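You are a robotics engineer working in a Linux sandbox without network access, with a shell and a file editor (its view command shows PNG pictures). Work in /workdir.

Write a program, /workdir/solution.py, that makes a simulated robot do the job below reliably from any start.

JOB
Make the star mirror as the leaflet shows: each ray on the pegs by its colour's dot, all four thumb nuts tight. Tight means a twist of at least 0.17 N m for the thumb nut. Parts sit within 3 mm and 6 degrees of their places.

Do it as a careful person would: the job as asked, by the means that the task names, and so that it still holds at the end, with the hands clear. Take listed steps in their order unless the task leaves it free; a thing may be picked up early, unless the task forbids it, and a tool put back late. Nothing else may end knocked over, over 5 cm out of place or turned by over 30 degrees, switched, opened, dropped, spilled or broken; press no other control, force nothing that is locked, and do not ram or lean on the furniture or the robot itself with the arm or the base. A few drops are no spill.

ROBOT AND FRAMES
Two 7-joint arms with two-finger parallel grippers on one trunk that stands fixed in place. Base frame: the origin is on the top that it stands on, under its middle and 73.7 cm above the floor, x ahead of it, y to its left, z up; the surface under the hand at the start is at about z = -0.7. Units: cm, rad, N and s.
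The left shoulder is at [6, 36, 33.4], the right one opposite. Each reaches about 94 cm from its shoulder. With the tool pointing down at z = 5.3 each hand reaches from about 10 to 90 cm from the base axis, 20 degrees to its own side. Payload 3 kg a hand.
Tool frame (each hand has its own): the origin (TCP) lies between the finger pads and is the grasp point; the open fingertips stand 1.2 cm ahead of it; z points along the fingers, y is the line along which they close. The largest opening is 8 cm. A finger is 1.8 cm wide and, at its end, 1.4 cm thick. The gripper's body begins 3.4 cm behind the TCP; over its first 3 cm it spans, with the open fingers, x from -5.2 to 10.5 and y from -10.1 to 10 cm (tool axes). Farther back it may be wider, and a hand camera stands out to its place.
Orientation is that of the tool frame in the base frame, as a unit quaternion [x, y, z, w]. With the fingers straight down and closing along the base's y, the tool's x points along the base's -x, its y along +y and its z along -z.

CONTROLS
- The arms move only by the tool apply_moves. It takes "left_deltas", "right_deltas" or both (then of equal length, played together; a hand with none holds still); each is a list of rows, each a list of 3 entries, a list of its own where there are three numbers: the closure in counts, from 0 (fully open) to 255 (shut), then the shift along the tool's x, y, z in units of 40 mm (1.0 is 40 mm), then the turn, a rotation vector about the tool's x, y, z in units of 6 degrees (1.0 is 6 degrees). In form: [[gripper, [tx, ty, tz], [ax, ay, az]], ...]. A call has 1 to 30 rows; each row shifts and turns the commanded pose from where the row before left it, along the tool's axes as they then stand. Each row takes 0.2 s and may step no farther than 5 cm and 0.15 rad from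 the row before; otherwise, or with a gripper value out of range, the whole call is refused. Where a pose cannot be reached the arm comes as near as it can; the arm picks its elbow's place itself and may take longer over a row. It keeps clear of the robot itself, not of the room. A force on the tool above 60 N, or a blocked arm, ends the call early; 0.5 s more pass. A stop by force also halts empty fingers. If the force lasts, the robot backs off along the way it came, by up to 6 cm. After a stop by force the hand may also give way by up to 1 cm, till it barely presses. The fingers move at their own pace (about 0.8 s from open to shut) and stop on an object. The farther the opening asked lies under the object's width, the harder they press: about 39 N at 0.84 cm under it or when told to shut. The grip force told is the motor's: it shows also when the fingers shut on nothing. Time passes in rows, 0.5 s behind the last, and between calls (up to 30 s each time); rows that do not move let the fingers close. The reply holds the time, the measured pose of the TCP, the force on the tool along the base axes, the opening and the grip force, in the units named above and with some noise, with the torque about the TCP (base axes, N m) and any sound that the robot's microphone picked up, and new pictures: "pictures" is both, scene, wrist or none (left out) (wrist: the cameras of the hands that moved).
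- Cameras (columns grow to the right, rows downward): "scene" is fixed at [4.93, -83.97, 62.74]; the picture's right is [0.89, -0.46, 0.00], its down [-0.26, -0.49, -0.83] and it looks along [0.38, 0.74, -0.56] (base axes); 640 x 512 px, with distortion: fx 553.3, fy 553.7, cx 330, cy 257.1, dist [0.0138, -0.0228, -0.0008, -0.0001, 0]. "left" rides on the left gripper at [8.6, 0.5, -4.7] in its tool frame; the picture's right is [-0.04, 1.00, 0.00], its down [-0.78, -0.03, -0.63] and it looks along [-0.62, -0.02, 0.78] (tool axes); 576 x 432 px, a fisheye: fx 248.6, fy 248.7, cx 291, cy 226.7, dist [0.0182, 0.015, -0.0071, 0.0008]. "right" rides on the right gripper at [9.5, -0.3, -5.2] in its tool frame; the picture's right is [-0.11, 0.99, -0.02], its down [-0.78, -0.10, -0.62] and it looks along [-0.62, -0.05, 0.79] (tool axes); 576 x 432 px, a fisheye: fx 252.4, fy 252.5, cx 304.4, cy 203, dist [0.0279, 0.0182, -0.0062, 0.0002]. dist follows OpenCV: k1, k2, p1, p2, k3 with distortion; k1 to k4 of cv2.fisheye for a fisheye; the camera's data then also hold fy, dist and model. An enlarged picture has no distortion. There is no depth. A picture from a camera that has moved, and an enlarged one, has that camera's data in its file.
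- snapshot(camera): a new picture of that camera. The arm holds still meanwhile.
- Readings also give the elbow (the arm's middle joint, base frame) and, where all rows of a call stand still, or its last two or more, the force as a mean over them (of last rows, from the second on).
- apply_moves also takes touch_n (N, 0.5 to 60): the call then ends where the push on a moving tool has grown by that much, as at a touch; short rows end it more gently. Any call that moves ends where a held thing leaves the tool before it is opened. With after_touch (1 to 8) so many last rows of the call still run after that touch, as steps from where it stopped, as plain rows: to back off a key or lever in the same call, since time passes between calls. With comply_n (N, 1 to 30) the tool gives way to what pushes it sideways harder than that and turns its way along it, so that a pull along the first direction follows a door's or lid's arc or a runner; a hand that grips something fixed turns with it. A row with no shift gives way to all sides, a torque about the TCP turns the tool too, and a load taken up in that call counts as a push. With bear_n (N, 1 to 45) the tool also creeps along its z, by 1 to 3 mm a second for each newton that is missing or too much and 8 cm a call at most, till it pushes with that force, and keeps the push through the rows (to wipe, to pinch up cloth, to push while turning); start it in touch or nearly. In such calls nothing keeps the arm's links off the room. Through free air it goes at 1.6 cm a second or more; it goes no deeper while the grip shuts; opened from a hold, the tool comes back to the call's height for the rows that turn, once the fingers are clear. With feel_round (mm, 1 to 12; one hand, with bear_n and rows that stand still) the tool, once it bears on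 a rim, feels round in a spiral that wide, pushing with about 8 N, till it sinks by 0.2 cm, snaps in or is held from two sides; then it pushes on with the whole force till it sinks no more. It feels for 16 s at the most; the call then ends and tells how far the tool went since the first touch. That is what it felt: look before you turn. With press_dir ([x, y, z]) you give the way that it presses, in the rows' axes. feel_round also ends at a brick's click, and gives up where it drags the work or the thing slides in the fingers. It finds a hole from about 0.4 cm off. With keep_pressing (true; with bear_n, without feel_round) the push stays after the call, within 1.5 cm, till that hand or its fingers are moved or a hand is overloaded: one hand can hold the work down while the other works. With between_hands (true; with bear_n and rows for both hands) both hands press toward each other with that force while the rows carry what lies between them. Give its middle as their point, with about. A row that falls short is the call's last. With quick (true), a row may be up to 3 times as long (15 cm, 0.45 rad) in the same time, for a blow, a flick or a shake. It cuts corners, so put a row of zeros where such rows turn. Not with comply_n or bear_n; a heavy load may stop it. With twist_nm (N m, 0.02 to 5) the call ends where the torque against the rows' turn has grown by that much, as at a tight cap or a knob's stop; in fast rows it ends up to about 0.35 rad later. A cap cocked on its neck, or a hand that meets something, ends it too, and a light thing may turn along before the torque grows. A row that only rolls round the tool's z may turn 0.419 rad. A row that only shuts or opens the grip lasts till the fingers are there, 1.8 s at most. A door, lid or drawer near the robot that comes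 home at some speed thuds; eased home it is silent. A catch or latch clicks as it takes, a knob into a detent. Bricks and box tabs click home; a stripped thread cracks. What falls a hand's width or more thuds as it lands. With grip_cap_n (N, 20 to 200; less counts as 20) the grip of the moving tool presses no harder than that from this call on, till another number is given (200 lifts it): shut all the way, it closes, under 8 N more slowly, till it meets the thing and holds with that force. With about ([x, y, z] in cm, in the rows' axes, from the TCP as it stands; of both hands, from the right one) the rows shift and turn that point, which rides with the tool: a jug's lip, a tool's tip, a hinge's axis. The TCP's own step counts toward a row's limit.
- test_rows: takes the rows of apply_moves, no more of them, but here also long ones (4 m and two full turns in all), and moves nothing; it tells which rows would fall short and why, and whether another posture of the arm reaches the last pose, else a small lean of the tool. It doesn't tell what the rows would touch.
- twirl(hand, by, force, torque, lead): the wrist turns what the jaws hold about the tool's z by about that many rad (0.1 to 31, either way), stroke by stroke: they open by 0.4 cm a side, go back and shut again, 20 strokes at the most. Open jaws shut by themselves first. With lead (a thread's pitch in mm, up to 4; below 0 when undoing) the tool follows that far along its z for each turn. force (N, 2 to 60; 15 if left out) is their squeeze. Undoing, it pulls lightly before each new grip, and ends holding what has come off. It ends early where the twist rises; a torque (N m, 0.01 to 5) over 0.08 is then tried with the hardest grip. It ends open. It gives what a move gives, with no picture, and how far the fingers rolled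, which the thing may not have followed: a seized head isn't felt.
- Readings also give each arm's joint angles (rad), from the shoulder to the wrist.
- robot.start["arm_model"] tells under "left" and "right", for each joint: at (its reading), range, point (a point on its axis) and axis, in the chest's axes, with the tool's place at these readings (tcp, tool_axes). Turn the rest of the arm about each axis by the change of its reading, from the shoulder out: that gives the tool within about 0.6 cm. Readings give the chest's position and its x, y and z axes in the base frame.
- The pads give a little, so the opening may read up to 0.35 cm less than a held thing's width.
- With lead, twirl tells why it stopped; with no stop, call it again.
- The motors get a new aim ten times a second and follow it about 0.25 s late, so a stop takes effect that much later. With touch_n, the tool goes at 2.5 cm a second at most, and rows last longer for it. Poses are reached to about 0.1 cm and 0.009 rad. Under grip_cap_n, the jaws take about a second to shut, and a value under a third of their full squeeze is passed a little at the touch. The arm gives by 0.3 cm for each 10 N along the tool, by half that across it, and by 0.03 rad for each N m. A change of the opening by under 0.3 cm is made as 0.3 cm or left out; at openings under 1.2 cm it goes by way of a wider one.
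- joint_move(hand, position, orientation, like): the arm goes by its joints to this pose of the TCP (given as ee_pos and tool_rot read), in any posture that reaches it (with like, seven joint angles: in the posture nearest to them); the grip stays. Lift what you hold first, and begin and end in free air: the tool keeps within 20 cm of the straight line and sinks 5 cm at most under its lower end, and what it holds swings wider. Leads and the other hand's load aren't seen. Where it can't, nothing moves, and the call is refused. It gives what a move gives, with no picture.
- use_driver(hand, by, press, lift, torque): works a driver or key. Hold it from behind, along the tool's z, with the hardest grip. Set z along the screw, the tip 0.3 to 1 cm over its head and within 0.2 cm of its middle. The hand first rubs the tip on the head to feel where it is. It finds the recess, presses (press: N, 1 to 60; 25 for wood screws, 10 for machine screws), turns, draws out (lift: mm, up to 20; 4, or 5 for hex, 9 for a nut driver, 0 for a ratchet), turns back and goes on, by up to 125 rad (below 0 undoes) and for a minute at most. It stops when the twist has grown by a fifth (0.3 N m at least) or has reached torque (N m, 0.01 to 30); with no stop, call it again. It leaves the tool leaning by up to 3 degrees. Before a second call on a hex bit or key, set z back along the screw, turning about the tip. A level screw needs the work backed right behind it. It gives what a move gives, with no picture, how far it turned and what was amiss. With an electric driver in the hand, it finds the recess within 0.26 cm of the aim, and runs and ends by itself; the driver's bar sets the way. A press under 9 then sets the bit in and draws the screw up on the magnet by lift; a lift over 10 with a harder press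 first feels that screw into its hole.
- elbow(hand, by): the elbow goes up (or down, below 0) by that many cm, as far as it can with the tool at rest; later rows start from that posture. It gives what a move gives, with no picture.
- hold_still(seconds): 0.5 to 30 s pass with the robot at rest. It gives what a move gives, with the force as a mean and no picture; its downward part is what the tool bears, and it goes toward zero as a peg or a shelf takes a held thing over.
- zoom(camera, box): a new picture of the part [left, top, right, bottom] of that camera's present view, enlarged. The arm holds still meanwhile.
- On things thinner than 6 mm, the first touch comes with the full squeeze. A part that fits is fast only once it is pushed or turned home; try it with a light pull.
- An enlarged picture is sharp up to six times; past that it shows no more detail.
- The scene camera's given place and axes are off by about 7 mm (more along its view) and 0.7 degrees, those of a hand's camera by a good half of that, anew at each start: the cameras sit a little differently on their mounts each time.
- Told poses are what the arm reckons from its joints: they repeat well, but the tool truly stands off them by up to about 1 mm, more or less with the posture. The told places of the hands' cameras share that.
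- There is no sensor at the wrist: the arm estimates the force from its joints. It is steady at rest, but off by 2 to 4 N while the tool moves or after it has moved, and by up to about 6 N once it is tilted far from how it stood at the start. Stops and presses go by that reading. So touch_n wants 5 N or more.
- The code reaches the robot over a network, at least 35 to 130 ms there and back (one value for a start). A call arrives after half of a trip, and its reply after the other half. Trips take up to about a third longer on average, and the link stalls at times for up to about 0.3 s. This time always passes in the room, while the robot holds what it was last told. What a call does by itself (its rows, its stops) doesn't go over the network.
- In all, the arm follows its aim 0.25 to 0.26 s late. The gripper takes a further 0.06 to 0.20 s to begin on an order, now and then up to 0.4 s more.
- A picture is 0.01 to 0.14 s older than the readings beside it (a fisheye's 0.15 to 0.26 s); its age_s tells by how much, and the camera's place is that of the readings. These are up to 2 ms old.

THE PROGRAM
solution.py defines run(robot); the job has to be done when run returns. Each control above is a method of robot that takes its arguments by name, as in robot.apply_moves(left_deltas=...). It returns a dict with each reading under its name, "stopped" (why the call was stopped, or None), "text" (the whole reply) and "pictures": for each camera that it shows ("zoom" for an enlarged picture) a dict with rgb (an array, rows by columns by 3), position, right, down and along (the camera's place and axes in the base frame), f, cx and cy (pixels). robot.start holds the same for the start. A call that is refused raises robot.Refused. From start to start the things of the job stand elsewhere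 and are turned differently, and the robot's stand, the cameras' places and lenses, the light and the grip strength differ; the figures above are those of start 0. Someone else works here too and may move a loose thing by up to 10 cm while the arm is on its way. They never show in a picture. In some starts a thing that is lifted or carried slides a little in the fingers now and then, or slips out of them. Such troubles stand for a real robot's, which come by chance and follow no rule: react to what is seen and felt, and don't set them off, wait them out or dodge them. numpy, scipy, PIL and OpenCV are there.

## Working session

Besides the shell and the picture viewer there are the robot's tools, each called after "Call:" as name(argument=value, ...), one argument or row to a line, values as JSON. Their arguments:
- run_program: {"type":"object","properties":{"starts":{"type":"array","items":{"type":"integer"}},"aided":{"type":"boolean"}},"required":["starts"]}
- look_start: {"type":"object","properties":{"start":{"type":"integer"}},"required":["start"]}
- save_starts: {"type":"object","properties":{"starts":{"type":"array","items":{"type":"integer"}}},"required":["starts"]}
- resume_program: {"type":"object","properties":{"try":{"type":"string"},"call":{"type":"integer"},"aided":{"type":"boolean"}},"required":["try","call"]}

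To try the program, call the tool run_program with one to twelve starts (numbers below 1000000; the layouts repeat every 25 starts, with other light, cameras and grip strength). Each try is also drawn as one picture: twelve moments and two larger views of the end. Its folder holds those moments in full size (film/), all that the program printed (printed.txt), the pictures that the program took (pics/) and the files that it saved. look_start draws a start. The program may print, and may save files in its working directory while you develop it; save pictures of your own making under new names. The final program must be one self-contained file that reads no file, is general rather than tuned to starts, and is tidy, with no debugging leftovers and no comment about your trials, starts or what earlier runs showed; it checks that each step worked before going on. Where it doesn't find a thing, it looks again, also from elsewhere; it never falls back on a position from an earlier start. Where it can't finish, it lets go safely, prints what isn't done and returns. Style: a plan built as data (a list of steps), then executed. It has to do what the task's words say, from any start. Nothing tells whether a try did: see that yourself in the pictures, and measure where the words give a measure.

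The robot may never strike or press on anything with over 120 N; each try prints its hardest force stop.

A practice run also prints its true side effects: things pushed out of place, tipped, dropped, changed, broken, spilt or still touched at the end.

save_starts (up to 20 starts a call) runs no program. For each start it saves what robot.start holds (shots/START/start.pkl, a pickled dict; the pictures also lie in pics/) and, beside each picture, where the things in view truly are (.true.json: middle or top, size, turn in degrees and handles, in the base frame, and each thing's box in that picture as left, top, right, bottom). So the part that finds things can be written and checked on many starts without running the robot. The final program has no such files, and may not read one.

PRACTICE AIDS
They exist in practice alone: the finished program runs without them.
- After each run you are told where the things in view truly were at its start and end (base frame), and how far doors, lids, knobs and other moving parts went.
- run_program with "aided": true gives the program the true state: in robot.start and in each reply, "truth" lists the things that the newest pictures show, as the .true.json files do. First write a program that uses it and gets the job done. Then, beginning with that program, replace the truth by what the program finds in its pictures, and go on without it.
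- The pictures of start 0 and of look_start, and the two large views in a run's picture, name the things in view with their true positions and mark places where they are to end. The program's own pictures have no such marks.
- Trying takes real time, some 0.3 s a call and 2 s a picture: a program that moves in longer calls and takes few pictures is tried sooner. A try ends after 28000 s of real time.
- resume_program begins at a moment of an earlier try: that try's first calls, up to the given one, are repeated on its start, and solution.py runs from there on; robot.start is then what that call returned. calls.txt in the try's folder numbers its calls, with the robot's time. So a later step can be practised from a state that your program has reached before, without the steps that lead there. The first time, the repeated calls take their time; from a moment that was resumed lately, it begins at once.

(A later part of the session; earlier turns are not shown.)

View /workdir/m.png

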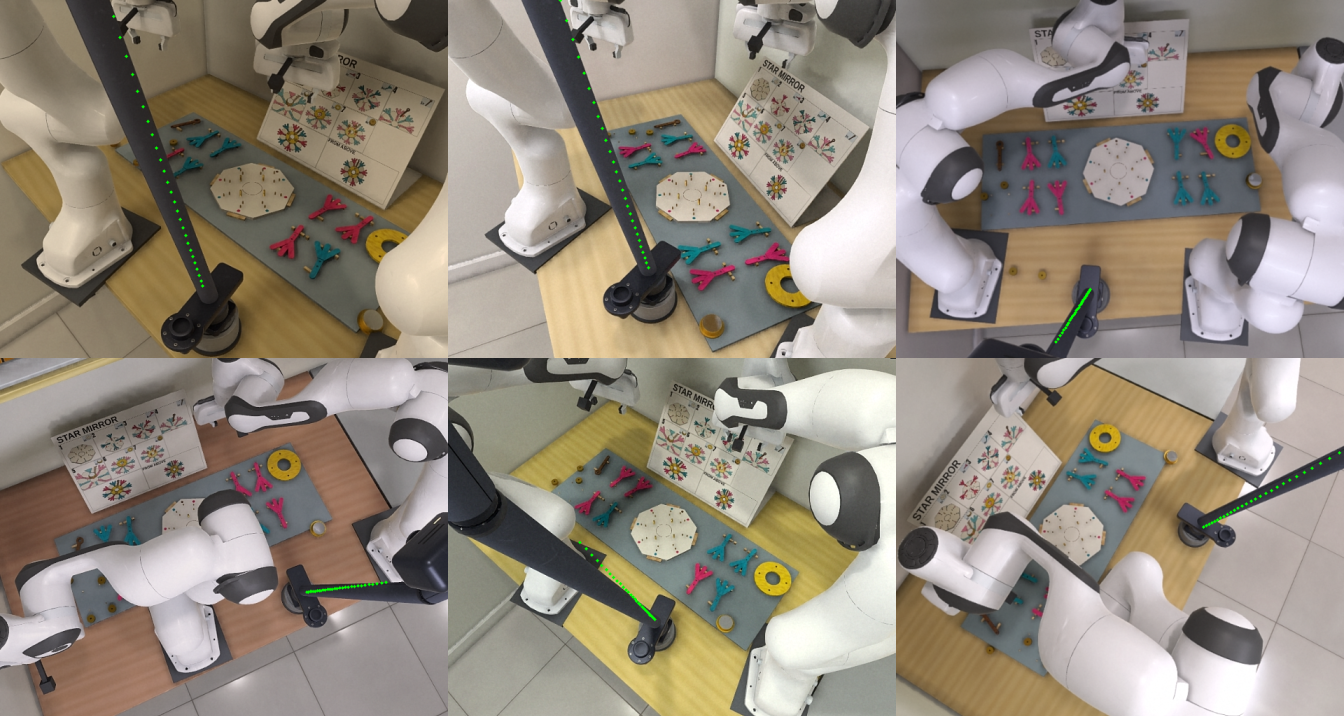

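```bash
cd /workdir && ls && wc -l src/*.py && cat src/a_head.py src/b_kin.py src/c_body.py
```

```text
__pycache__
a.png
build.sh
collect.py
data.py
dev.py
dump.py
dump2.py
e1.py
ed.py
final_v1.py
geo.py
k.py
kold.py
lg.sh
lib0.py
lib1.py
m.png
mirror.png
mont.py
nut.png
o1.txt
o2.txt
pics
prep.py
ray.png
ring.png
runs
sc.py
shots
solution.py
src
src_bak1
src_bak2
src_bak3
src_bak4
start0
strap.png
t1.py
t10.py
t11.py
t12.py
t13.py
t2.py
t20.py
t21.py
t22.py
t23.py
t24.py
t25.py
t26.py
t27.py
t28.py
t29.py
t3.py
t30.py
t31.py
t32.py
t33.py
t34.py
t35.py
t4.py
t40.py
t41.py
t42.py
t43.py
t44.py
t45.py
t46.py
t5.py
t6.py
t7.py
t8.py
t9.py
top.py
tr.sh
x1.py
x2.py
x3.py
x4.py
x5.py
x6.py
x7.py
x8.py
  107 src/a_head.py
  101 src/b_kin.py
  292 src/c_body.py
  132 src/d_shape.py
  107 src/e_kit.py
  137 src/f_vision.py
  172 src/g_find.py
  245 src/h_bench.py
  277 src/i_work.py
   72 src/j_plan.py
 1642 total
"""Assembles the star mirror: rays, hanger strap, mirror, clamp ring and four thumb nuts.

Lengths are in cm and angles in rad. A pose is a 4 x 4 matrix in the base frame.
"""
import copy
import itertools
from contextlib import suppress
from dataclasses import dataclass, replace
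from functools import partial

import cv2
import numpy as np
from scipy import ndimage
from scipy.optimize import least_squares
from scipy.spatial.transform import Rotation

HANDS = ("left", "right")
SIDE = {"left": 1, "right": -1}
UP = np.array([0.0, 0.0, 1.0])
DEG = np.pi / 180


class Trouble(Exception):
    """A step did not work out as planned."""


class Refusal(Trouble):
    """The robot refused a call, and nothing moved."""


# ---------------------------------------------------------------- poses

def spin(axis, angle):
    """Rotation matrices about a coordinate axis (0, 1, 2), for one angle or many."""
    angle = np.asarray(angle, float)
    i, j = (axis + 1) % 3, (axis + 2) % 3
    out = np.zeros(angle.shape + (3, 3))
    out[..., axis, axis] = 1
    out[..., i, i] = out[..., j, j] = np.cos(angle)
    out[..., j, i] = np.sin(angle)
    out[..., i, j] = -out[..., j, i]
    return out


def pose(place=(0, 0, 0), axes=np.eye(3)):
    out = np.eye(4)
    out[:3, :3], out[:3, 3] = axes, place
    return out


def flat(place, yaw=0.0):
    return pose(place, spin(2, yaw))


def inverse(frame):
    return pose(-frame[:3, :3].T @ frame[:3, 3], frame[:3, :3].T)


def apply(frame, points):
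    return np.asarray(points, float) @ frame[:3, :3].T + frame[:3, 3]


def shifted(frame, by):
    return pose(frame[:3, 3] + by, frame[:3, :3])


def nudge(six):
    """The pose made of a shift and a rotation vector."""
    return pose(six[:3], Rotation.from_rotvec(six[3:6]).as_matrix())


def gap(a, b):
    """The shift and rotation vector, in the axes of a, that take a to b."""
    step = inverse(a) @ b
    return np.r_[step[:3, 3], Rotation.from_matrix(step[:3, :3]).as_rotvec()]


def yaw_of(frame):
    return np.arctan2(frame[1, 0], frame[0, 0])


def tilt_of(frame):
    return np.arccos(np.clip(frame[2, 2], -1, 1))


def wrap(angle, period=2 * np.pi):
    return (angle + period / 2) % period - period / 2


def norm(vectors):
    return np.linalg.norm(vectors, axis=-1)


def unit(vectors):
    return vectors / (norm(vectors)[..., None] + 1e-12)


def polar(radius, angle, z=0.0):
    radius, angle, z = np.broadcast_arrays(radius, angle, z)
    return np.stack([radius * np.cos(angle), radius * np.sin(angle), z], -1)


def pointing_down(place, yaw=0.0, lean=0.0):
    """A tool pose. At yaw 0 the camera is on the robot's side; a lean over 0 raises the camera."""
    return pose(place, spin(2, yaw) @ spin(1, np.pi + lean))


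# ---------------------------------------------------------------- the arms' geometry

# Balls that cover an arm: link (7 is the tool), place in that link's frame, radius.
BALLS = np.array(
    [(0, 0, y, 0, 6.0) for y in (-7, 0, 7)]
    + [(0, 0, y, -8, 6.0) for y in (-4, 4)]
    + [(1, 0, y, z, 6.0) for y, z in ((-4, 8), (4, 8), (0, 15), (0, 22))]
    + [(3, 0, y, 0, 5.8) for y in (-5.5, 5.5)]
    + [(3, -8.25, 0, z, 5.8) for z in (6, 13, 19)]
    + [(4, 0, y, z, r) for s in (-1, 1) for y, z, r in ((7 * s, -13, 3.5), (9 * s, -7, 3.5), (7 * s, 0, 5.2))]
    + [(5, 0, 0, 0, 5.0)]
    + [(5, -8.8, 0, z, 4.7) for z in (-3.5, 2, 7)]
    + [(7, 0, y, -5.8, 2.4) for y in np.linspace(-8, 8, 7)]
    + [(7, 0, y, -9.0, 3.1) for y in np.linspace(-7.4, 7.4, 5)]
    + [(7, -4.8, y, z, 0.5) for y in (-1.8, 0, 1.8) for z in (-4.8, -8.2)]
    + [(7, -3.1, 0, -6.5, 2.2), (7, 5, 0, -8.5, 2.0), (7, 9.8, 0, -6.0, 2.3)])
# Wider balls that the robot keeps off its own bases: on the palm, the hand's two ends and the camera.
GUARDS = np.array([(7, 0, 0, -5.8, 7.3), (7, 0, 8, -5.8, 4.3), (7, 0, -8, -5.8, 4.3), (7, 9.8, 0, -6.9, 3.2)])
LINK, PLACE = np.r_[BALLS, GUARDS][:, 0].astype(int), np.r_[BALLS, GUARDS][:, 1:4]
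RADIUS, BERTH = np.r_[BALLS, 0 * GUARDS][:, 4], np.r_[0 * BALLS, GUARDS][:, 4]


class Arm:
    """Kinematics of one arm; the left one's joints count mirrored."""

    def __init__(self, model, chest):
        point, axis = np.array(model["point"]), np.array(model["axis"])
        self.shoulder = point[0] + chest
        self.sign = np.where(np.arange(7) % 2, 1, np.sign(axis[0, 2]))
        self.low, self.high = np.array(model["range"]).T
        crank = norm(point[3] - point[2])
        self.upper = np.array([crank, 0, norm(point[2] - point[1])])
        self.fore = np.array([-crank, 0, abs((point[4] - point[3]) @ axis[4])])
        hand = np.array(model["tcp"]) - point[5]
        self.hand = np.array([-norm(np.cross(hand, axis[6])), 0, abs(hand @ axis[6])])

    def links(self, joints):
        """Axes and origins of the seven links and the tool, for rows of joint angles."""
        joints = np.atleast_2d(joints) * self.sign
        axes, origin, out = np.eye(3), np.tile(self.shoulder, (len(joints), 1)), []
        for k in range(7):
            if k in (3, 4):
                origin = origin + axes @ (self.upper if k == 3 else self.fore)
            axes = axes @ spin(1 if k % 2 else 2, joints[:, k])
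            out.append((axes, origin))
        out.append((axes, origin + out[5][0] @ self.hand))
        return np.stack([a for a, _ in out], 1), np.stack([o for _, o in out], 1)

    def tool(self, joints):
        axes, origins = self.links(joints)
        return pose(origins[0, 7], axes[0, 7])

    def balls(self, joints):
        axes, origins = self.links(joints)
        return np.einsum("nbij,bj->nbi", axes[:, LINK], PLACE) + origins[:, LINK]

    def slack(self, joints):
        """How far each joint is from the nearer end of its range."""
        return np.minimum(joints - self.low, self.high - joints)

    def postures(self, tool, step=0.04):
        """The joint angles that reach a tool pose, sampled along the last joint."""
        q7 = np.arange(self.low[6], self.high[6], step) * self.sign[6]
        axes6 = tool[:3, :3] @ spin(2, -q7)
        back = self.shoulder - tool[:3, 3] + axes6 @ self.hand
        a, b = norm(self.upper), norm(self.fore)
        bend = (norm(back) ** 2 - a * a - b * b) / (2 * a * b)
        q4 = np.arccos(np.clip(bend, -1, 1)) + np.arcsin(self.upper[0] / a) - np.arcsin(self.fore[0] / b)
        v = -(spin(1, -q4) @ self.upper + self.fore)
        u = np.einsum("nij,ni->nj", axes6, back)
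        sine = -u[:, 1] / v[:, 0]
        real = (np.abs(bend) < 1) & (np.abs(sine) < 1)
        q7, q4, axes6, u, v, sine = (x[real] for x in (q7, q4, axes6, u, v, sine))
        found = []
        for q5 in (np.arcsin(sine), wrap(np.pi - np.arcsin(sine))):
            q6 = np.arctan2(v[:, 0] * np.cos(q5), v[:, 2]) - np.arctan2(u[:, 0], u[:, 2])
            q6 = wrap(q6 - 1) + 1
            m = axes6 @ spin(1, -q6) @ spin(2, -q5) @ spin(1, -q4)
            for s in (1, -1):
                q1 = np.arctan2(s * m[:, 1, 2], s * m[:, 0, 2])
                q3 = np.arctan2(s * m[:, 2, 1], -s * m[:, 2, 0])
                q2 = s * np.arccos(np.clip(m[:, 2, 2], -1, 1))
                found.append(np.stack([q1, q2, q3, q4, q5, q6, q7], 1) * self.sign)
        found = np.concatenate(found)
        return found[self.slack(found).min(1) > 0]

    def follow(self, joints, places, axes):
        """Moves each posture as little as possible onto a tool pose; also tells which got there."""
        joints = np.array(np.atleast_2d(joints), float)
        for _ in range(7):
            link_axes, origins = self.links(joints)
            turn = Rotation.from_matrix(axes @ link_axes[:, 7].transpose(0, 2, 1)).as_rotvec()
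            miss = np.c_[(places - origins[:, 7]) / 40, turn]
            about = link_axes[:, np.arange(7), :, [2, 1, 2, 1, 2, 1, 2]].transpose(1, 0, 2) * self.sign[:, None]
            rates = np.concatenate([np.cross(about, origins[:, 7:] - origins[:, :7]) / 40, about], 2)
            square = rates.transpose(0, 2, 1) @ rates + 1e-4 * np.eye(6)
            step = (rates @ np.linalg.solve(square, miss[..., None]))[..., 0]
            joints += step / np.maximum(1, np.abs(step).max(1, keepdims=True) / 0.4)
        return joints, norm(miss) < 2e-3


# ---------------------------------------------------------------- moving

TIP = 1.2           # from the TCP to the fingertips
FINGER_WIDTH, FINGER_DEPTH = 1.8, 1.4
TABLE = -0.7        # about where the table top is
TOUCH = 6           # N; the push that counts as a touch
STILL = [0.0, 0.0, 0.0]
LOOKOUT_SHIFTS = ((0, 0, 0), (7, -6, -6), (2, 3, -10))


class Body:
    """Moves both arms and keeps them clear of each other and of the room."""

    def __init__(self, robot):
        self.robot = robot
        self.now = dict(robot.start)
        chest = np.array(self.now["chest position"])
        self.arms = {hand: Arm(self.now["arm_model"][hand], chest) for hand in HANDS}
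        self.aim = {hand: self.tool(hand) for hand in HANDS}
        self.closure = dict.fromkeys(HANDS, 0)
        self.load = {hand: np.zeros((0, 3)) for hand in HANDS}
        self.room = None        # the backboard's pose, which tells where the mat, leaflet and walls are
        self.clutter = []       # the centre, radius and top of each loose part
        self.rested = True
        self.random = np.random.default_rng(0)

    def call(self, name, **arguments):
        try:
            reply = getattr(self.robot, name)(**arguments)
        except self.robot.Refused as refusal:
            raise Refusal(str(refusal)) from refusal
        self.now.update(reply)
        self.rested = name in ("hold_still", "snapshot", "zoom")
        return reply

    def tool(self, hand):
        return pose(self.now[hand + "_ee_pos"], Rotation.from_quat(self.now[hand + "_tool_rot"]).as_matrix())

    def joints(self, hand):
        return np.array(self.now[hand + "_joint angles"])

    def width(self, hand):
        return self.now[hand + "_width"]

    def twist(self, hand):
        return self.now[hand + "_moment"][2]

    def clearance(self, hand, joints):
        """The room that each posture leaves beyond the safety margins; below 0 is too close."""
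        other = HANDS[hand == "left"]
        balls = self.arms[hand].balls(joints)
        outer, upper = LINK >= 4, LINK <= 1

        def outside(*distances):
            return norm(np.maximum(np.stack(distances, -1), 0))

        def from_post(centre, radius, top):
            return outside(norm(balls[..., :2] - centre[:2]) - radius, balls[..., 2] - top)

        def from_base(shoulder):
            column = from_post(shoulder, 0, shoulder[2]) - 8.6 - BERTH
            return np.minimum(column, from_post(shoulder - (7, 0, 0), 0, 4) - 12.5)

        def from_balls(mine, centres, radii):
            return (norm(mine[:, :, None] - centres[:, None]) - radii).min(2)

        own = np.where(upper, np.inf, from_base(self.arms[hand].shoulder))
        own[:, outer] = np.minimum(own[:, outer], from_balls(balls[:, outer], balls[:, upper], RADIUS[upper] + 5))
        x, y, z = np.moveaxis(balls, -1, 0)
        shelf, mast = np.minimum(76, 91 - x / 2) - z, np.hypot(x + 0.18 * (z - 10), y) - 4
        foot = np.minimum(from_post((0, 0), 5.7, 5), outside(x - 7, np.abs(y) - 3.2, z - 11)) - 0.8
        gaps = [own, shelf, mast, foot, from_base(self.arms[other].shoulder),
                from_balls(balls, self.arms[other].balls(self.joints(other)), RADIUS + 4),
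                norm(balls - self.tool(other)[:3, 3]) - 9]
        if self.room is None:
            gaps.append(outside(x + 4, 46 - y))     # a wall may stand close by the left base
        else:
            x, y, z = np.moveaxis(apply(inverse(self.room), balls), -1, 0)
            centre = self.room[:3, 3]
            leaflet = np.maximum.reduce([0.82 * (15.5 - x) + 0.57 * (z + 1.5), np.abs(y) - 29, z - 30])
            mat = outside(np.abs(x) - 16.5, np.abs(y) - 43.5, z - 0.2)
            posts = self.clutter + [(centre, 14.5, centre[2] + 0.6), (centre, 9.6, centre[2] + 1.0)]
            posts += [(stud, 1.4, centre[2] + 2.6) for stud in apply(self.room, polar(STUD_CIRCLE, STUD_ANGLES))]
            ground = np.minimum.reduce([z + 1.9, mat] + [from_post(*post) for post in posts])
            gaps += [leaflet, 34 - x, 58 - y, RADIUS + 3 * (ground - RADIUS)]
        return (np.minimum.reduce(gaps) - RADIUS).min(1)

    def stances(self, hand, way, count=4):
        """Good postures for the first pose of a way, from which the arm can follow all of it.

        Returns (cost, joints) pairs, the best first.
        """
        arm = self.arms[hand]
        first = arm.postures(way[0])
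        first = first[(arm.slack(first).min(1) > 0.04) & (np.abs(first[:, [0, 2]]).max(1) < 2.3)]
        first = first[::len(first) // 90 + 1]
        joints, room, slack = first, np.full(len(first), np.inf), np.full(first.shape, np.inf)
        for tool in way:
            if not len(first):
                return []
            joints, reached = arm.follow(joints, tool[:3, 3], tool[:3, :3])
            room, slack = np.minimum(room, self.clearance(hand, joints)), np.minimum(slack, arm.slack(joints))
            keep = reached & (room > 0) & (slack.min(1) > 0.04) & (joints[:, 3] > 0.75)
            first, joints, room, slack = first[keep], joints[keep], room[keep], slack[keep]
        cost = (np.interp(room, (0, 0.5, 3), (8, 2.5, 0)) + 6 * np.maximum(0, 0.3 - slack).sum(1) + first[:, 2] ** 2
                + 0.4 * first[:, 4] ** 2 + 3 * np.maximum(0, 1.3 - first[:, 3])
                + 0.1 * np.abs(first - self.joints(hand)).sum(1))
        best = []
        for k in np.argsort(cost):
            if len(best) < count and all(np.abs(first[k] - taken).max() > 0.3 for _, taken in best):
                best.append((cost[k], first[k]))
        return best

    def effort(self, hand, way):
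        stances = self.stances(hand, way, 1)
        return stances[0][0] if stances else np.inf

    def easiest(self, hand, ways):
        return min(ways, key=lambda way: self.effort(hand, way))

    def tip_corners(self, hand):
        reach = self.width(hand) / 2 + FINGER_DEPTH
        return np.array([(x * FINGER_WIDTH / 2, y * reach, TIP) for x in (-1, 1) for y in (-1, 1)])

    def fingertips(self, hand):
        return apply(self.tool(hand), self.tip_corners(hand))

    def lowest(self, hand, joints):
        """The height of the lowest point of the fingers and of what they hold."""
        axes, origins = self.arms[hand].links(joints)
        return origins[:, 7, 2] + (axes[:, 7, 2] @ np.vstack([self.tip_corners(hand), self.load[hand]]).T).min(1)

    def passable(self, hand, start, end, floor, ceiling, room):
        """Whether an even move of the joints keeps clear, within a band of heights, and near a straight line."""
        between = np.linspace(start, end, int(np.abs(end - start).max() / 0.06) + 2)
        low, places = self.lowest(hand, between), self.arms[hand].links(between)[1][:, 7]
        direct = norm(places - np.linspace(places[0], places[-1], len(places))).max() < 17
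        return (direct and max(floor, min(low[0], low[-1]) - 3) <= low.min() and low.max() <= ceiling
                and self.clearance(hand, between).min() >= room)

    def route(self, hand, end, tries):
        """A few postures that lead to the given one through free air, or None.

        Paths grow at random from both ends until two of them can be joined.
        """
        arm, ends = self.arms[hand], np.array([self.joints(hand), end])
        heights = self.lowest(hand, ends)
        floor = min(heights.min() - 0.5, TABLE + (5.5 if self.room is not None else 30))
        room = min(0, self.clearance(hand, ends).min() - 0.1)
        box = np.maximum(ends.min(0) - 0.7, arm.low + 0.05), np.minimum(ends.max(0) + 0.7, arm.high - 0.05)
        trees = [[ends[0]]], [[ends[1]]]

        def free(a, b):
            return self.passable(hand, a, b, floor, heights.max() + 4 + k / 20, room)

        def nearest(tree, joints):
            return tree[np.argmin(norm([path[-1] for path in tree] - joints))]

        for k in range(tries):
            grown, other = trees[k % 2], trees[1 - k % 2]
            if k:
                lure = self.random.uniform(*box)
                path = nearest(grown, lure)
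                joints = path[-1] + self.random.uniform(0.2, 1) * unit(lure - path[-1])
                if arm.slack(joints).min() < 0.04 or not free(path[-1], joints):
                    continue
                grown.append(path + [joints])
            path = nearest(other, grown[-1][-1])
            if free(grown[-1][-1], path[-1]):
                way, kept = (grown[-1] + path[::-1])[::(-1) ** k], []
                while len(way) > 1:
                    way = way[max([1] + [j for j in range(2, len(way)) if free(way[0], way[j])]):]
                    kept.append(way[0])
                return kept
        return None

    def swing(self, hand, joints, halvings=4):
        """Moves the joints evenly to a posture; in shorter stretches, if the robot finds no way at once."""
        tool = self.arms[hand].tool(joints)
        try:
            reply = self.call("joint_move", hand=hand, position=tool[:3, 3].tolist(), like=joints.tolist(),
                              orientation=Rotation.from_matrix(tool[:3, :3]).as_quat().tolist())
        except Refusal:
            if not halvings:
                raise
            for end in ((self.joints(hand) + joints) / 2, joints):
                self.swing(hand, end, halvings - 1)
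            return
        self.aim[hand] = self.tool(hand) if reply["stopped"] else tool
        if reply["stopped"]:
            raise Trouble(reply["stopped"])

    def travel(self, hand, way):
        """Takes the hand to the first pose of a way, in a posture that suits the rest of it."""
        stances = self.stances(hand, way)
        for tries, (_, end) in itertools.product((300, 1500), stances):
            route = self.route(hand, end, tries)
            try:
                for joints in route or []:
                    self.swing(hand, joints)
            except Refusal:
                continue
            if route:
                return
        raise Trouble(f"the {hand} arm finds no clear way to {np.round(way[0][:3, 3])}")

    def rows(self, hand, goal, step):
        start = self.aim[hand]
        whole = gap(start, goal)
        count = int(max(norm(whole[:3]) / step, norm(whole[3:]) / 0.1)) + 1
        marks = [start @ nudge(whole * k / count) for k in range(count + 1)]
        steps = [gap(a, b) for a, b in zip(marks, marks[1:])]
        return [[self.closure[hand], (s[:3] / 4).tolist(), (s[3:] / (6 * DEG)).tolist()] for s in steps]

    def slide(self, hand, goal, step=1.5, touch=None):
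        """Moves the tool in a straight line. With touch (N), tells whether it met something."""
        start, rows = self.aim[hand], self.rows(hand, goal, step)
        options = {"touch_n": touch} if touch else {}
        for k in range(0, len(rows), 30):
            stopped = self.call("apply_moves", **{hand + "_deltas": rows[k:k + 30]}, **options)["stopped"]
            if stopped:
                whole, done = gap(start, goal), gap(start, self.tool(hand))
                self.aim[hand] = start @ nudge(whole * (done @ whole) / (whole @ whole + 1e-9))
                if touch and "as was asked" in stopped:
                    return True
                raise Trouble(stopped)
        short = norm(gap(goal, self.tool(hand))[:3]) > (1.0 if touch else 0.5)
        self.aim[hand] = self.tool(hand) if short else goal
        if short:
            raise Trouble(f"the {hand} arm fell short of {np.round(goal[:3, 3], 1)}")
        return False

    def settle(self, hand, goal):
        """Brings the tool as near to a pose in free air as the motors' steps allow.

        Returns the pose that had to be commanded for that.
        """
        self.slide(hand, goal)
        for _ in range(4):
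            miss = goal[:3, 3] - self.tool(hand)[:3, 3]
            far = np.abs(miss) > (0.055, 0.055, 0.1)
            if not far.any():
                break
            self.slide(hand, shifted(self.aim[hand], far * (miss - 0.025 * np.sign(miss))))
        return self.aim[hand]

    def roll(self, hand, angle):
        """Turns the tool about its own axis."""
        count = int(abs(angle) / 0.4) + 1
        row = [self.closure[hand], STILL, [0.0, 0.0, angle / count / (6 * DEG)]]
        stopped = self.call("apply_moves", **{hand + "_deltas": [row] * count})["stopped"]
        self.aim[hand] = self.aim[hand] @ flat((0, 0, 0), angle)
        if stopped or norm(gap(self.aim[hand], self.tool(hand))[3:]) > 0.1:
            self.aim[hand] = self.tool(hand)
            raise Trouble(stopped or f"the {hand} wrist can turn no farther")

    def wait(self, hand, **options):
        self.call("apply_moves", **{hand + "_deltas": [[self.closure[hand], STILL, STILL]]}, **options)

    def rest(self, hand):
        """Lets the arm come to rest, since a picture is a little older than the readings."""
        if not self.rested:
            self.wait(hand)

    def open_to(self, hand, width, **options):
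        closure = int(round(np.clip(255 * (1 - width / 8), 0, 255)))
        if closure != self.closure[hand] or abs(self.width(hand) - width) > 0.2:
            self.closure[hand] = closure
            self.wait(hand, **options)

    def park(self, shift=(0, 0, 0)):
        """Takes each hand up on its own side, with its camera facing the table.

        As long as the room is unknown, an arm that is stretched out draws straight back.
        """
        middle = 0 if self.room is None else self.room[1, 3]
        for hand in sorted(HANDS, key=lambda hand: SIDE[hand] * (self.tool(hand)[1, 3] - middle)):
            place = np.array([27, SIDE[hand] * max(34, 26 + SIDE[hand] * middle), 43]) + shift
            lookout, start = pointing_down(place, 0, 20 * DEG), self.tool(hand)
            if self.room is None and start[0, 3] > 40:
                for share in (1 / 3, 2 / 3):
                    self.travel(hand, [start @ nudge(share * gap(start, lookout))])
            if norm(start[:3, 3] - place) > 1 or self.clearance(hand, self.joints(hand))[0] < -0.5:
                self.travel(hand, [lookout])

    def rise(self, hand, height):
        """Lifts the fingers and their load straight up to a height, if they are under it."""
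        lack = height - self.lowest(hand, self.joints(hand))[0]
        if lack > 0.3:
            self.slide(hand, shifted(self.aim[hand], lack * UP))
```

```bash
cd /workdir && cat src/h_bench.py
```

```text
# ---------------------------------------------------------------- what lies where

FOUND = 0.55        # the least score of a thing that counts as seen


@dataclass(eq=False)
class Seat:
    """Where a part belongs, on the nominal backboard."""
    kind: str
    frame: np.ndarray
    folds: int = 1          # in how many ways the hand may be turned there
    floor: float = -0.1     # the fingertips go no lower than this
    proud: float = 0.0      # the part stands this much higher until it is screwed down


@dataclass(eq=False)
class Part:
    kind: Kind
    frame: np.ndarray
    seat: Seat = None       # set once the part is seen to lie there

    @property
    def centre(self):
        return apply(self.frame, self.kind.shape.middle)

    @property
    def top(self):
        return apply(self.frame, self.kind.shape.points)[:, 2].max()


class Bench:
    """Finds the backboard and the parts with the hand cameras and keeps track of them."""

    def __init__(self, body):
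        self.body = body
        self.cameras = {hand: Camera(body.now["pictures"][hand], body.tool(hand)) for hand in HANDS}
        self.nominal = make_kit()
        self.board, self.parts = None, []
        self.rescale(0.95)

    def rescale(self, scale):
        self.scale = scale
        self.kit = {name: kind.scaled(scale) for name, kind in self.nominal.items()}

    def on_board(self, frame):
        """Turns a pose on the nominal backboard into one in the base frame."""
        return self.board @ pose(frame[:3, 3] * self.scale, frame[:3, :3])

    def solids(self, but=None):
        return [(part.kind.shape, part.frame) for part in self.parts if part is not but]

    def look(self, hand, centre=None, radius=0.0):
        """A picture by a hand's camera; with a centre, enlarged around that place."""
        body, camera = self.body, self.cameras[hand]
        body.rest(hand)
        if centre is not None:
            eye = inverse(body.tool(hand) @ camera.mount)
            seen = apply(eye, centre)
            pixels = camera.lens.pixels(seen + polar(radius, np.arange(8) * np.pi / 4))
            size = np.array(camera.lens.rgb.shape[1::-1])
            box = np.clip([pixels.min(0), pixels.max(0)], 0, size - 1).astype(int)
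            if seen[2] > 0.4 * norm(seen) and np.diff(box, axis=0).min() > 12:
                picture = body.call("zoom", camera=hand, box=box.ravel().tolist())["pictures"]["zoom"]
                return View(picture, camera, body.width(hand))
        return View(body.call("snapshot", camera=hand)["pictures"][hand], camera, body.width(hand))

    def sight(self, hand, kind, frame, within, yaw_range, **options):
        """Looks closely for a part near a pose. A tilt too slight to be measured counts as none."""
        middle = kind.shape.middle
        view = self.look(hand, apply(frame, middle), 1.05 * kind.shape.radius + within)
        found = locate(kind, frame, view, within, yaw_range, **options)
        if tilt_of(found.frame) * kind.shape.radius < 0.11:
            found.frame = flat(apply(found.frame, middle), yaw_of(found.frame)) @ pose(-middle)
        return found

    def shades(self, view, image, points):
        """The mean of an image in small patches of the backboard, given by their nominal places."""
        patches = points[:, None] + polar(0.2, np.arange(6))
        return view.sample(image, view.project(apply(self.board, patches * self.scale))).mean(1)

    def find_board(self):
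        kind = self.kit["backboard"]
        for shift in LOOKOUT_SHIFTS:
            self.body.park(shift)
            spots = []
            for hand in HANDS:
                found = spot(kind, self.look(hand), pose((40, 0, 1)), (35, 60), lambda p: p[..., 0] > 10)
                spots += [(abs(frame[1, 3] - self.body.tool(hand)[1, 3]), hand, frame) for _, frame in found[:1]]
            for _, hand, frame in sorted(spots, key=lambda s: s[0]):
                view = self.look(hand, frame[:3, 3], 14)
                sighting = locate(kind, frame, view, 2, np.pi, spread=LYING * (1, 1, 10, 1, 1, 1))
                if sighting.score > FOUND:
                    self.board = sighting.frame
                    corners = np.arange(8) * np.pi / 4
                    brown = corners[self.shades(view, view.soft, polar(STRAP_DOT, corners)).sum(1).argmin()]
                    self.board = self.body.room = flat(frame[:3, 3], yaw_of(sighting.frame) + brown)
                    return
        raise Trouble("the backboard is nowhere in sight")

    def calibrate(self, hand):
        """Measures a camera's mount and colour cast, and the board's pose and scale, from several sides."""
        body, camera, kind = self.body, self.cameras[hand], self.kit["backboard"]
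        side, views, seen = SIDE[hand], [], []
        for y, z, yaw in ((5, 19, 0), (5, 10, 0), (-4, 10, 0), (0, 9, -1.2), (0, 9, 1.2), (0, 8, 0)):
            place = self.board[:3, 3] + (0, side * y, z)
            place[0] += max(0, 33 - norm(place[:2] - body.arms[hand].shoulder[:2]))
            body.travel(hand, [pointing_down(place, side * yaw)])
            view = self.look(hand, self.board[:3, 3], 9.5)
            sighting = locate(kind, self.board, view, 2.5, 0.05, tilts=(0,))
            if sighting.score > FOUND:
                views.append(view)
                seen.append(inverse(view.frame) @ sighting.frame)
        if len(views) < 5:
            raise Trouble(f"the {hand} camera does not see the backboard well")

        def costs(x):
            mount, board = camera.told_mount @ nudge(x[:6]), self.board @ flat(x[6:9], x[9])
            gaps = [gap(board, view.tool @ mount @ pose(frame[:3, 3] * (1 + x[10]), frame[:3, :3]))
                    for view, frame in zip(views, seen)]
            return np.r_[(gaps / np.repeat([0.02, 0.002], 3)).ravel(), x[:6] / np.repeat([0.5, 0.01], 3)]

        x = least_squares(costs, np.zeros(11), method="lm").x
        camera.mount, self.board = camera.told_mount @ nudge(x[:6]), self.board @ flat(x[6:9], x[9])
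        self.rescale(self.scale * (1 + x[10]))
        white = np.median([self.shades(view, view.soft, polar(3.4, RAY_ANGLES)) for view in views], (0, 1))
        camera.white = (white / white.max()).astype(np.float32)
        self.feel_height(hand)

    def feel_height(self, hand):
        """Touches the board's middle with the fingertips, which ties the camera's heights to theirs."""
        body, centre = self.body, self.board[:3, 3]
        way = body.easiest(hand, [[pointing_down(centre + (TIP + z) * UP, yaw) for z in (6, 2)] for yaw in STUD_ANGLES])
        body.open_to(hand, 0.6)
        body.travel(hand, way)
        body.slide(hand, way[1])
        if not body.slide(hand, shifted(way[1], -4 * UP), 0.2, TOUCH):
            raise Trouble("the fingers did not find the backboard")
        rise = (body.tool(hand)[2, 3] - TIP - centre[2]) * UP
        self.board = body.room = shifted(self.board, rise)
        self.cameras[hand].mount = shifted(self.cameras[hand].mount, -rise)
        body.slide(hand, way[0])

    def measure(self):
        """Finds the backboard and calibrates both cameras on it, the nearer one last."""
        body = self.body
        for hand in HANDS:
            body.rise(hand, 8)
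            body.open_to(hand, 8)
        self.find_board()
        for hand in sorted(HANDS, key=lambda hand: hand == self.near_hand()):
            body.park()
            self.calibrate(hand)

    def near_hand(self):
        return HANDS[int(self.body.room[1, 3] < 0)]

    def refresh_board(self, hand):
        """Measures the board anew, which also takes up the arm's own error in this posture."""
        kind, view = self.kit["backboard"], self.look(hand)
        spread = np.array([0.1, 0.1, 0.05, 0.0002, 0.0002, 0.01])
        sighting = max((fit(kind, self.board, view, spread, (*wide, 0.3, 0.2, 0.1), self.solids())
                        for wide in ((), (0.8, 0.5))), key=lambda s: s.score)
        if sighting.score > FOUND:
            before, self.board = self.board, flat(sighting.frame[:3, 3], yaw_of(sighting.frame))
            for part in self.parts:
                if part.seat:
                    part.frame = self.board @ inverse(before) @ part.frame

    def overlook(self):
        """Brings a camera to where it sees all of the backboard, and tells whose it is."""
        body, hand = self.body, self.near_hand()
        tool = pointing_down(body.room[:3, 3] + (3, 0, 16), 0, 20 * DEG)
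        if norm(gap(tool, body.tool(hand))) > 0.5:
            body.park()
            body.open_to(hand, 8)
            body.travel(hand, [tool])
            self.refresh_board(hand)
        return hand

    def dot_colours(self):
        view = self.look(self.overlook(), self.board[:3, 3], 11)
        pink, teal = (self.shades(view, view.tint(colour), polar(RAY_DOT, RAY_ANGLES)) for colour in ("pink", "teal"))
        if (pink > teal).sum() != 4:
            raise Trouble("the colours of the dots are not clear")
        return ["pink" if more else "teal" for more in pink > teal]

    def revisit(self, hand, part, within, yaw_range):
        """Looks at a part again and tells how far it has moved; forgets it if it is not there."""
        sighting = self.sight(hand, part.kind, part.frame, within, yaw_range, tilts=(0.3,), others=self.solids(but=part))
        if sighting.score < FOUND:
            self.parts.remove(part)
            raise Trouble(f"the {part.kind.name} is not seen where it was expected")
        moved, part.frame = norm(sighting.frame[:3, 3] - part.frame[:3, 3]), sighting.frame
        return moved

    def offsets(self, part, seat):
        """How far a part is off a seat: sideways, by its turn (at its rim), and upward (at its highest)."""
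        off, radius = inverse(self.on_board(seat.frame)) @ part.frame, part.kind.shape.radius
        return np.array([norm(off[:2, 3]), radius * abs(wrap(yaw_of(off), 2 * np.pi / part.kind.folds)),
                         off[2, 3] + radius * tilt_of(off)])

    def knows(self, kind, frame, view):
        """Whether what looks like a new part is a known one of its kind, or the eye of the strap."""
        for part in self.parts:
            if part.kind is kind or part.kind.name == "hanger strap":
                points = apply(inverse(part.frame) @ frame, kind.shape.face())
                eyes = np.broadcast_to(apply(inverse(part.frame), view.frame[:3, 3]), points.shape)
                if (part.kind.shape.stops(eyes, points - eyes).mean() > 0.45
                        or norm(part.centre - apply(frame, kind.shape.middle)) < 1.5):
                    return True
        return False

    def lacking(self, kinds):
        return [kind for kind in kinds if sum(part.kind is kind for part in self.parts) < kind.count]

    def take_stock(self):
        """Finds all the parts, the nuts last, when the strap is known."""
        _, *large, nuts = self.kit.values()
        self.survey(large)
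        self.survey([nuts])

    def survey(self, kinds):
        """Looks over the table, from several places if need be, for the parts not yet known."""
        places = [(0, -25, -0.8), (0, 25, -0.8), (0, 0, 0.4), (0, -45, -0.8), (0, 45, -0.8)]
        tiles = [*apply(self.board, places + [(-20, y, -1.5) for y in (-25, 25, -45, 45, 0)])]
        tiles += [np.array([8, y, self.board[2, 3] - 1.7]) for y in (-17, 17)]

        def allowed(points):
            return apply(inverse(self.board), points)[..., 0] < 24

        for shift, crosswise, tile in itertools.product(LOOKOUT_SHIFTS, (False, True), tiles):
            if not self.lacking(kinds):
                return
            hand = HANDS[int((tile[1] < 0) != crosswise)]
            self.body.park(shift)
            self.body.open_to(hand, 8)
            view = self.look(hand, tile, 19)
            for kind in self.lacking(kinds):
                for score, frame in spot(kind, view, flat(tile, yaw_of(self.board)), 20, allowed):
                    if score > 0.26 and self.lacking([kind]) and not self.knows(kind, frame, view):
                        sighting = self.sight(hand, kind, frame, 1.2, 0.2 * kind.folds, tilts=(0.3, 0.6))
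                        if sighting.score > FOUND and not self.knows(kind, sighting.frame, view):
                            self.parts.append(Part(kind, sighting.frame))
```

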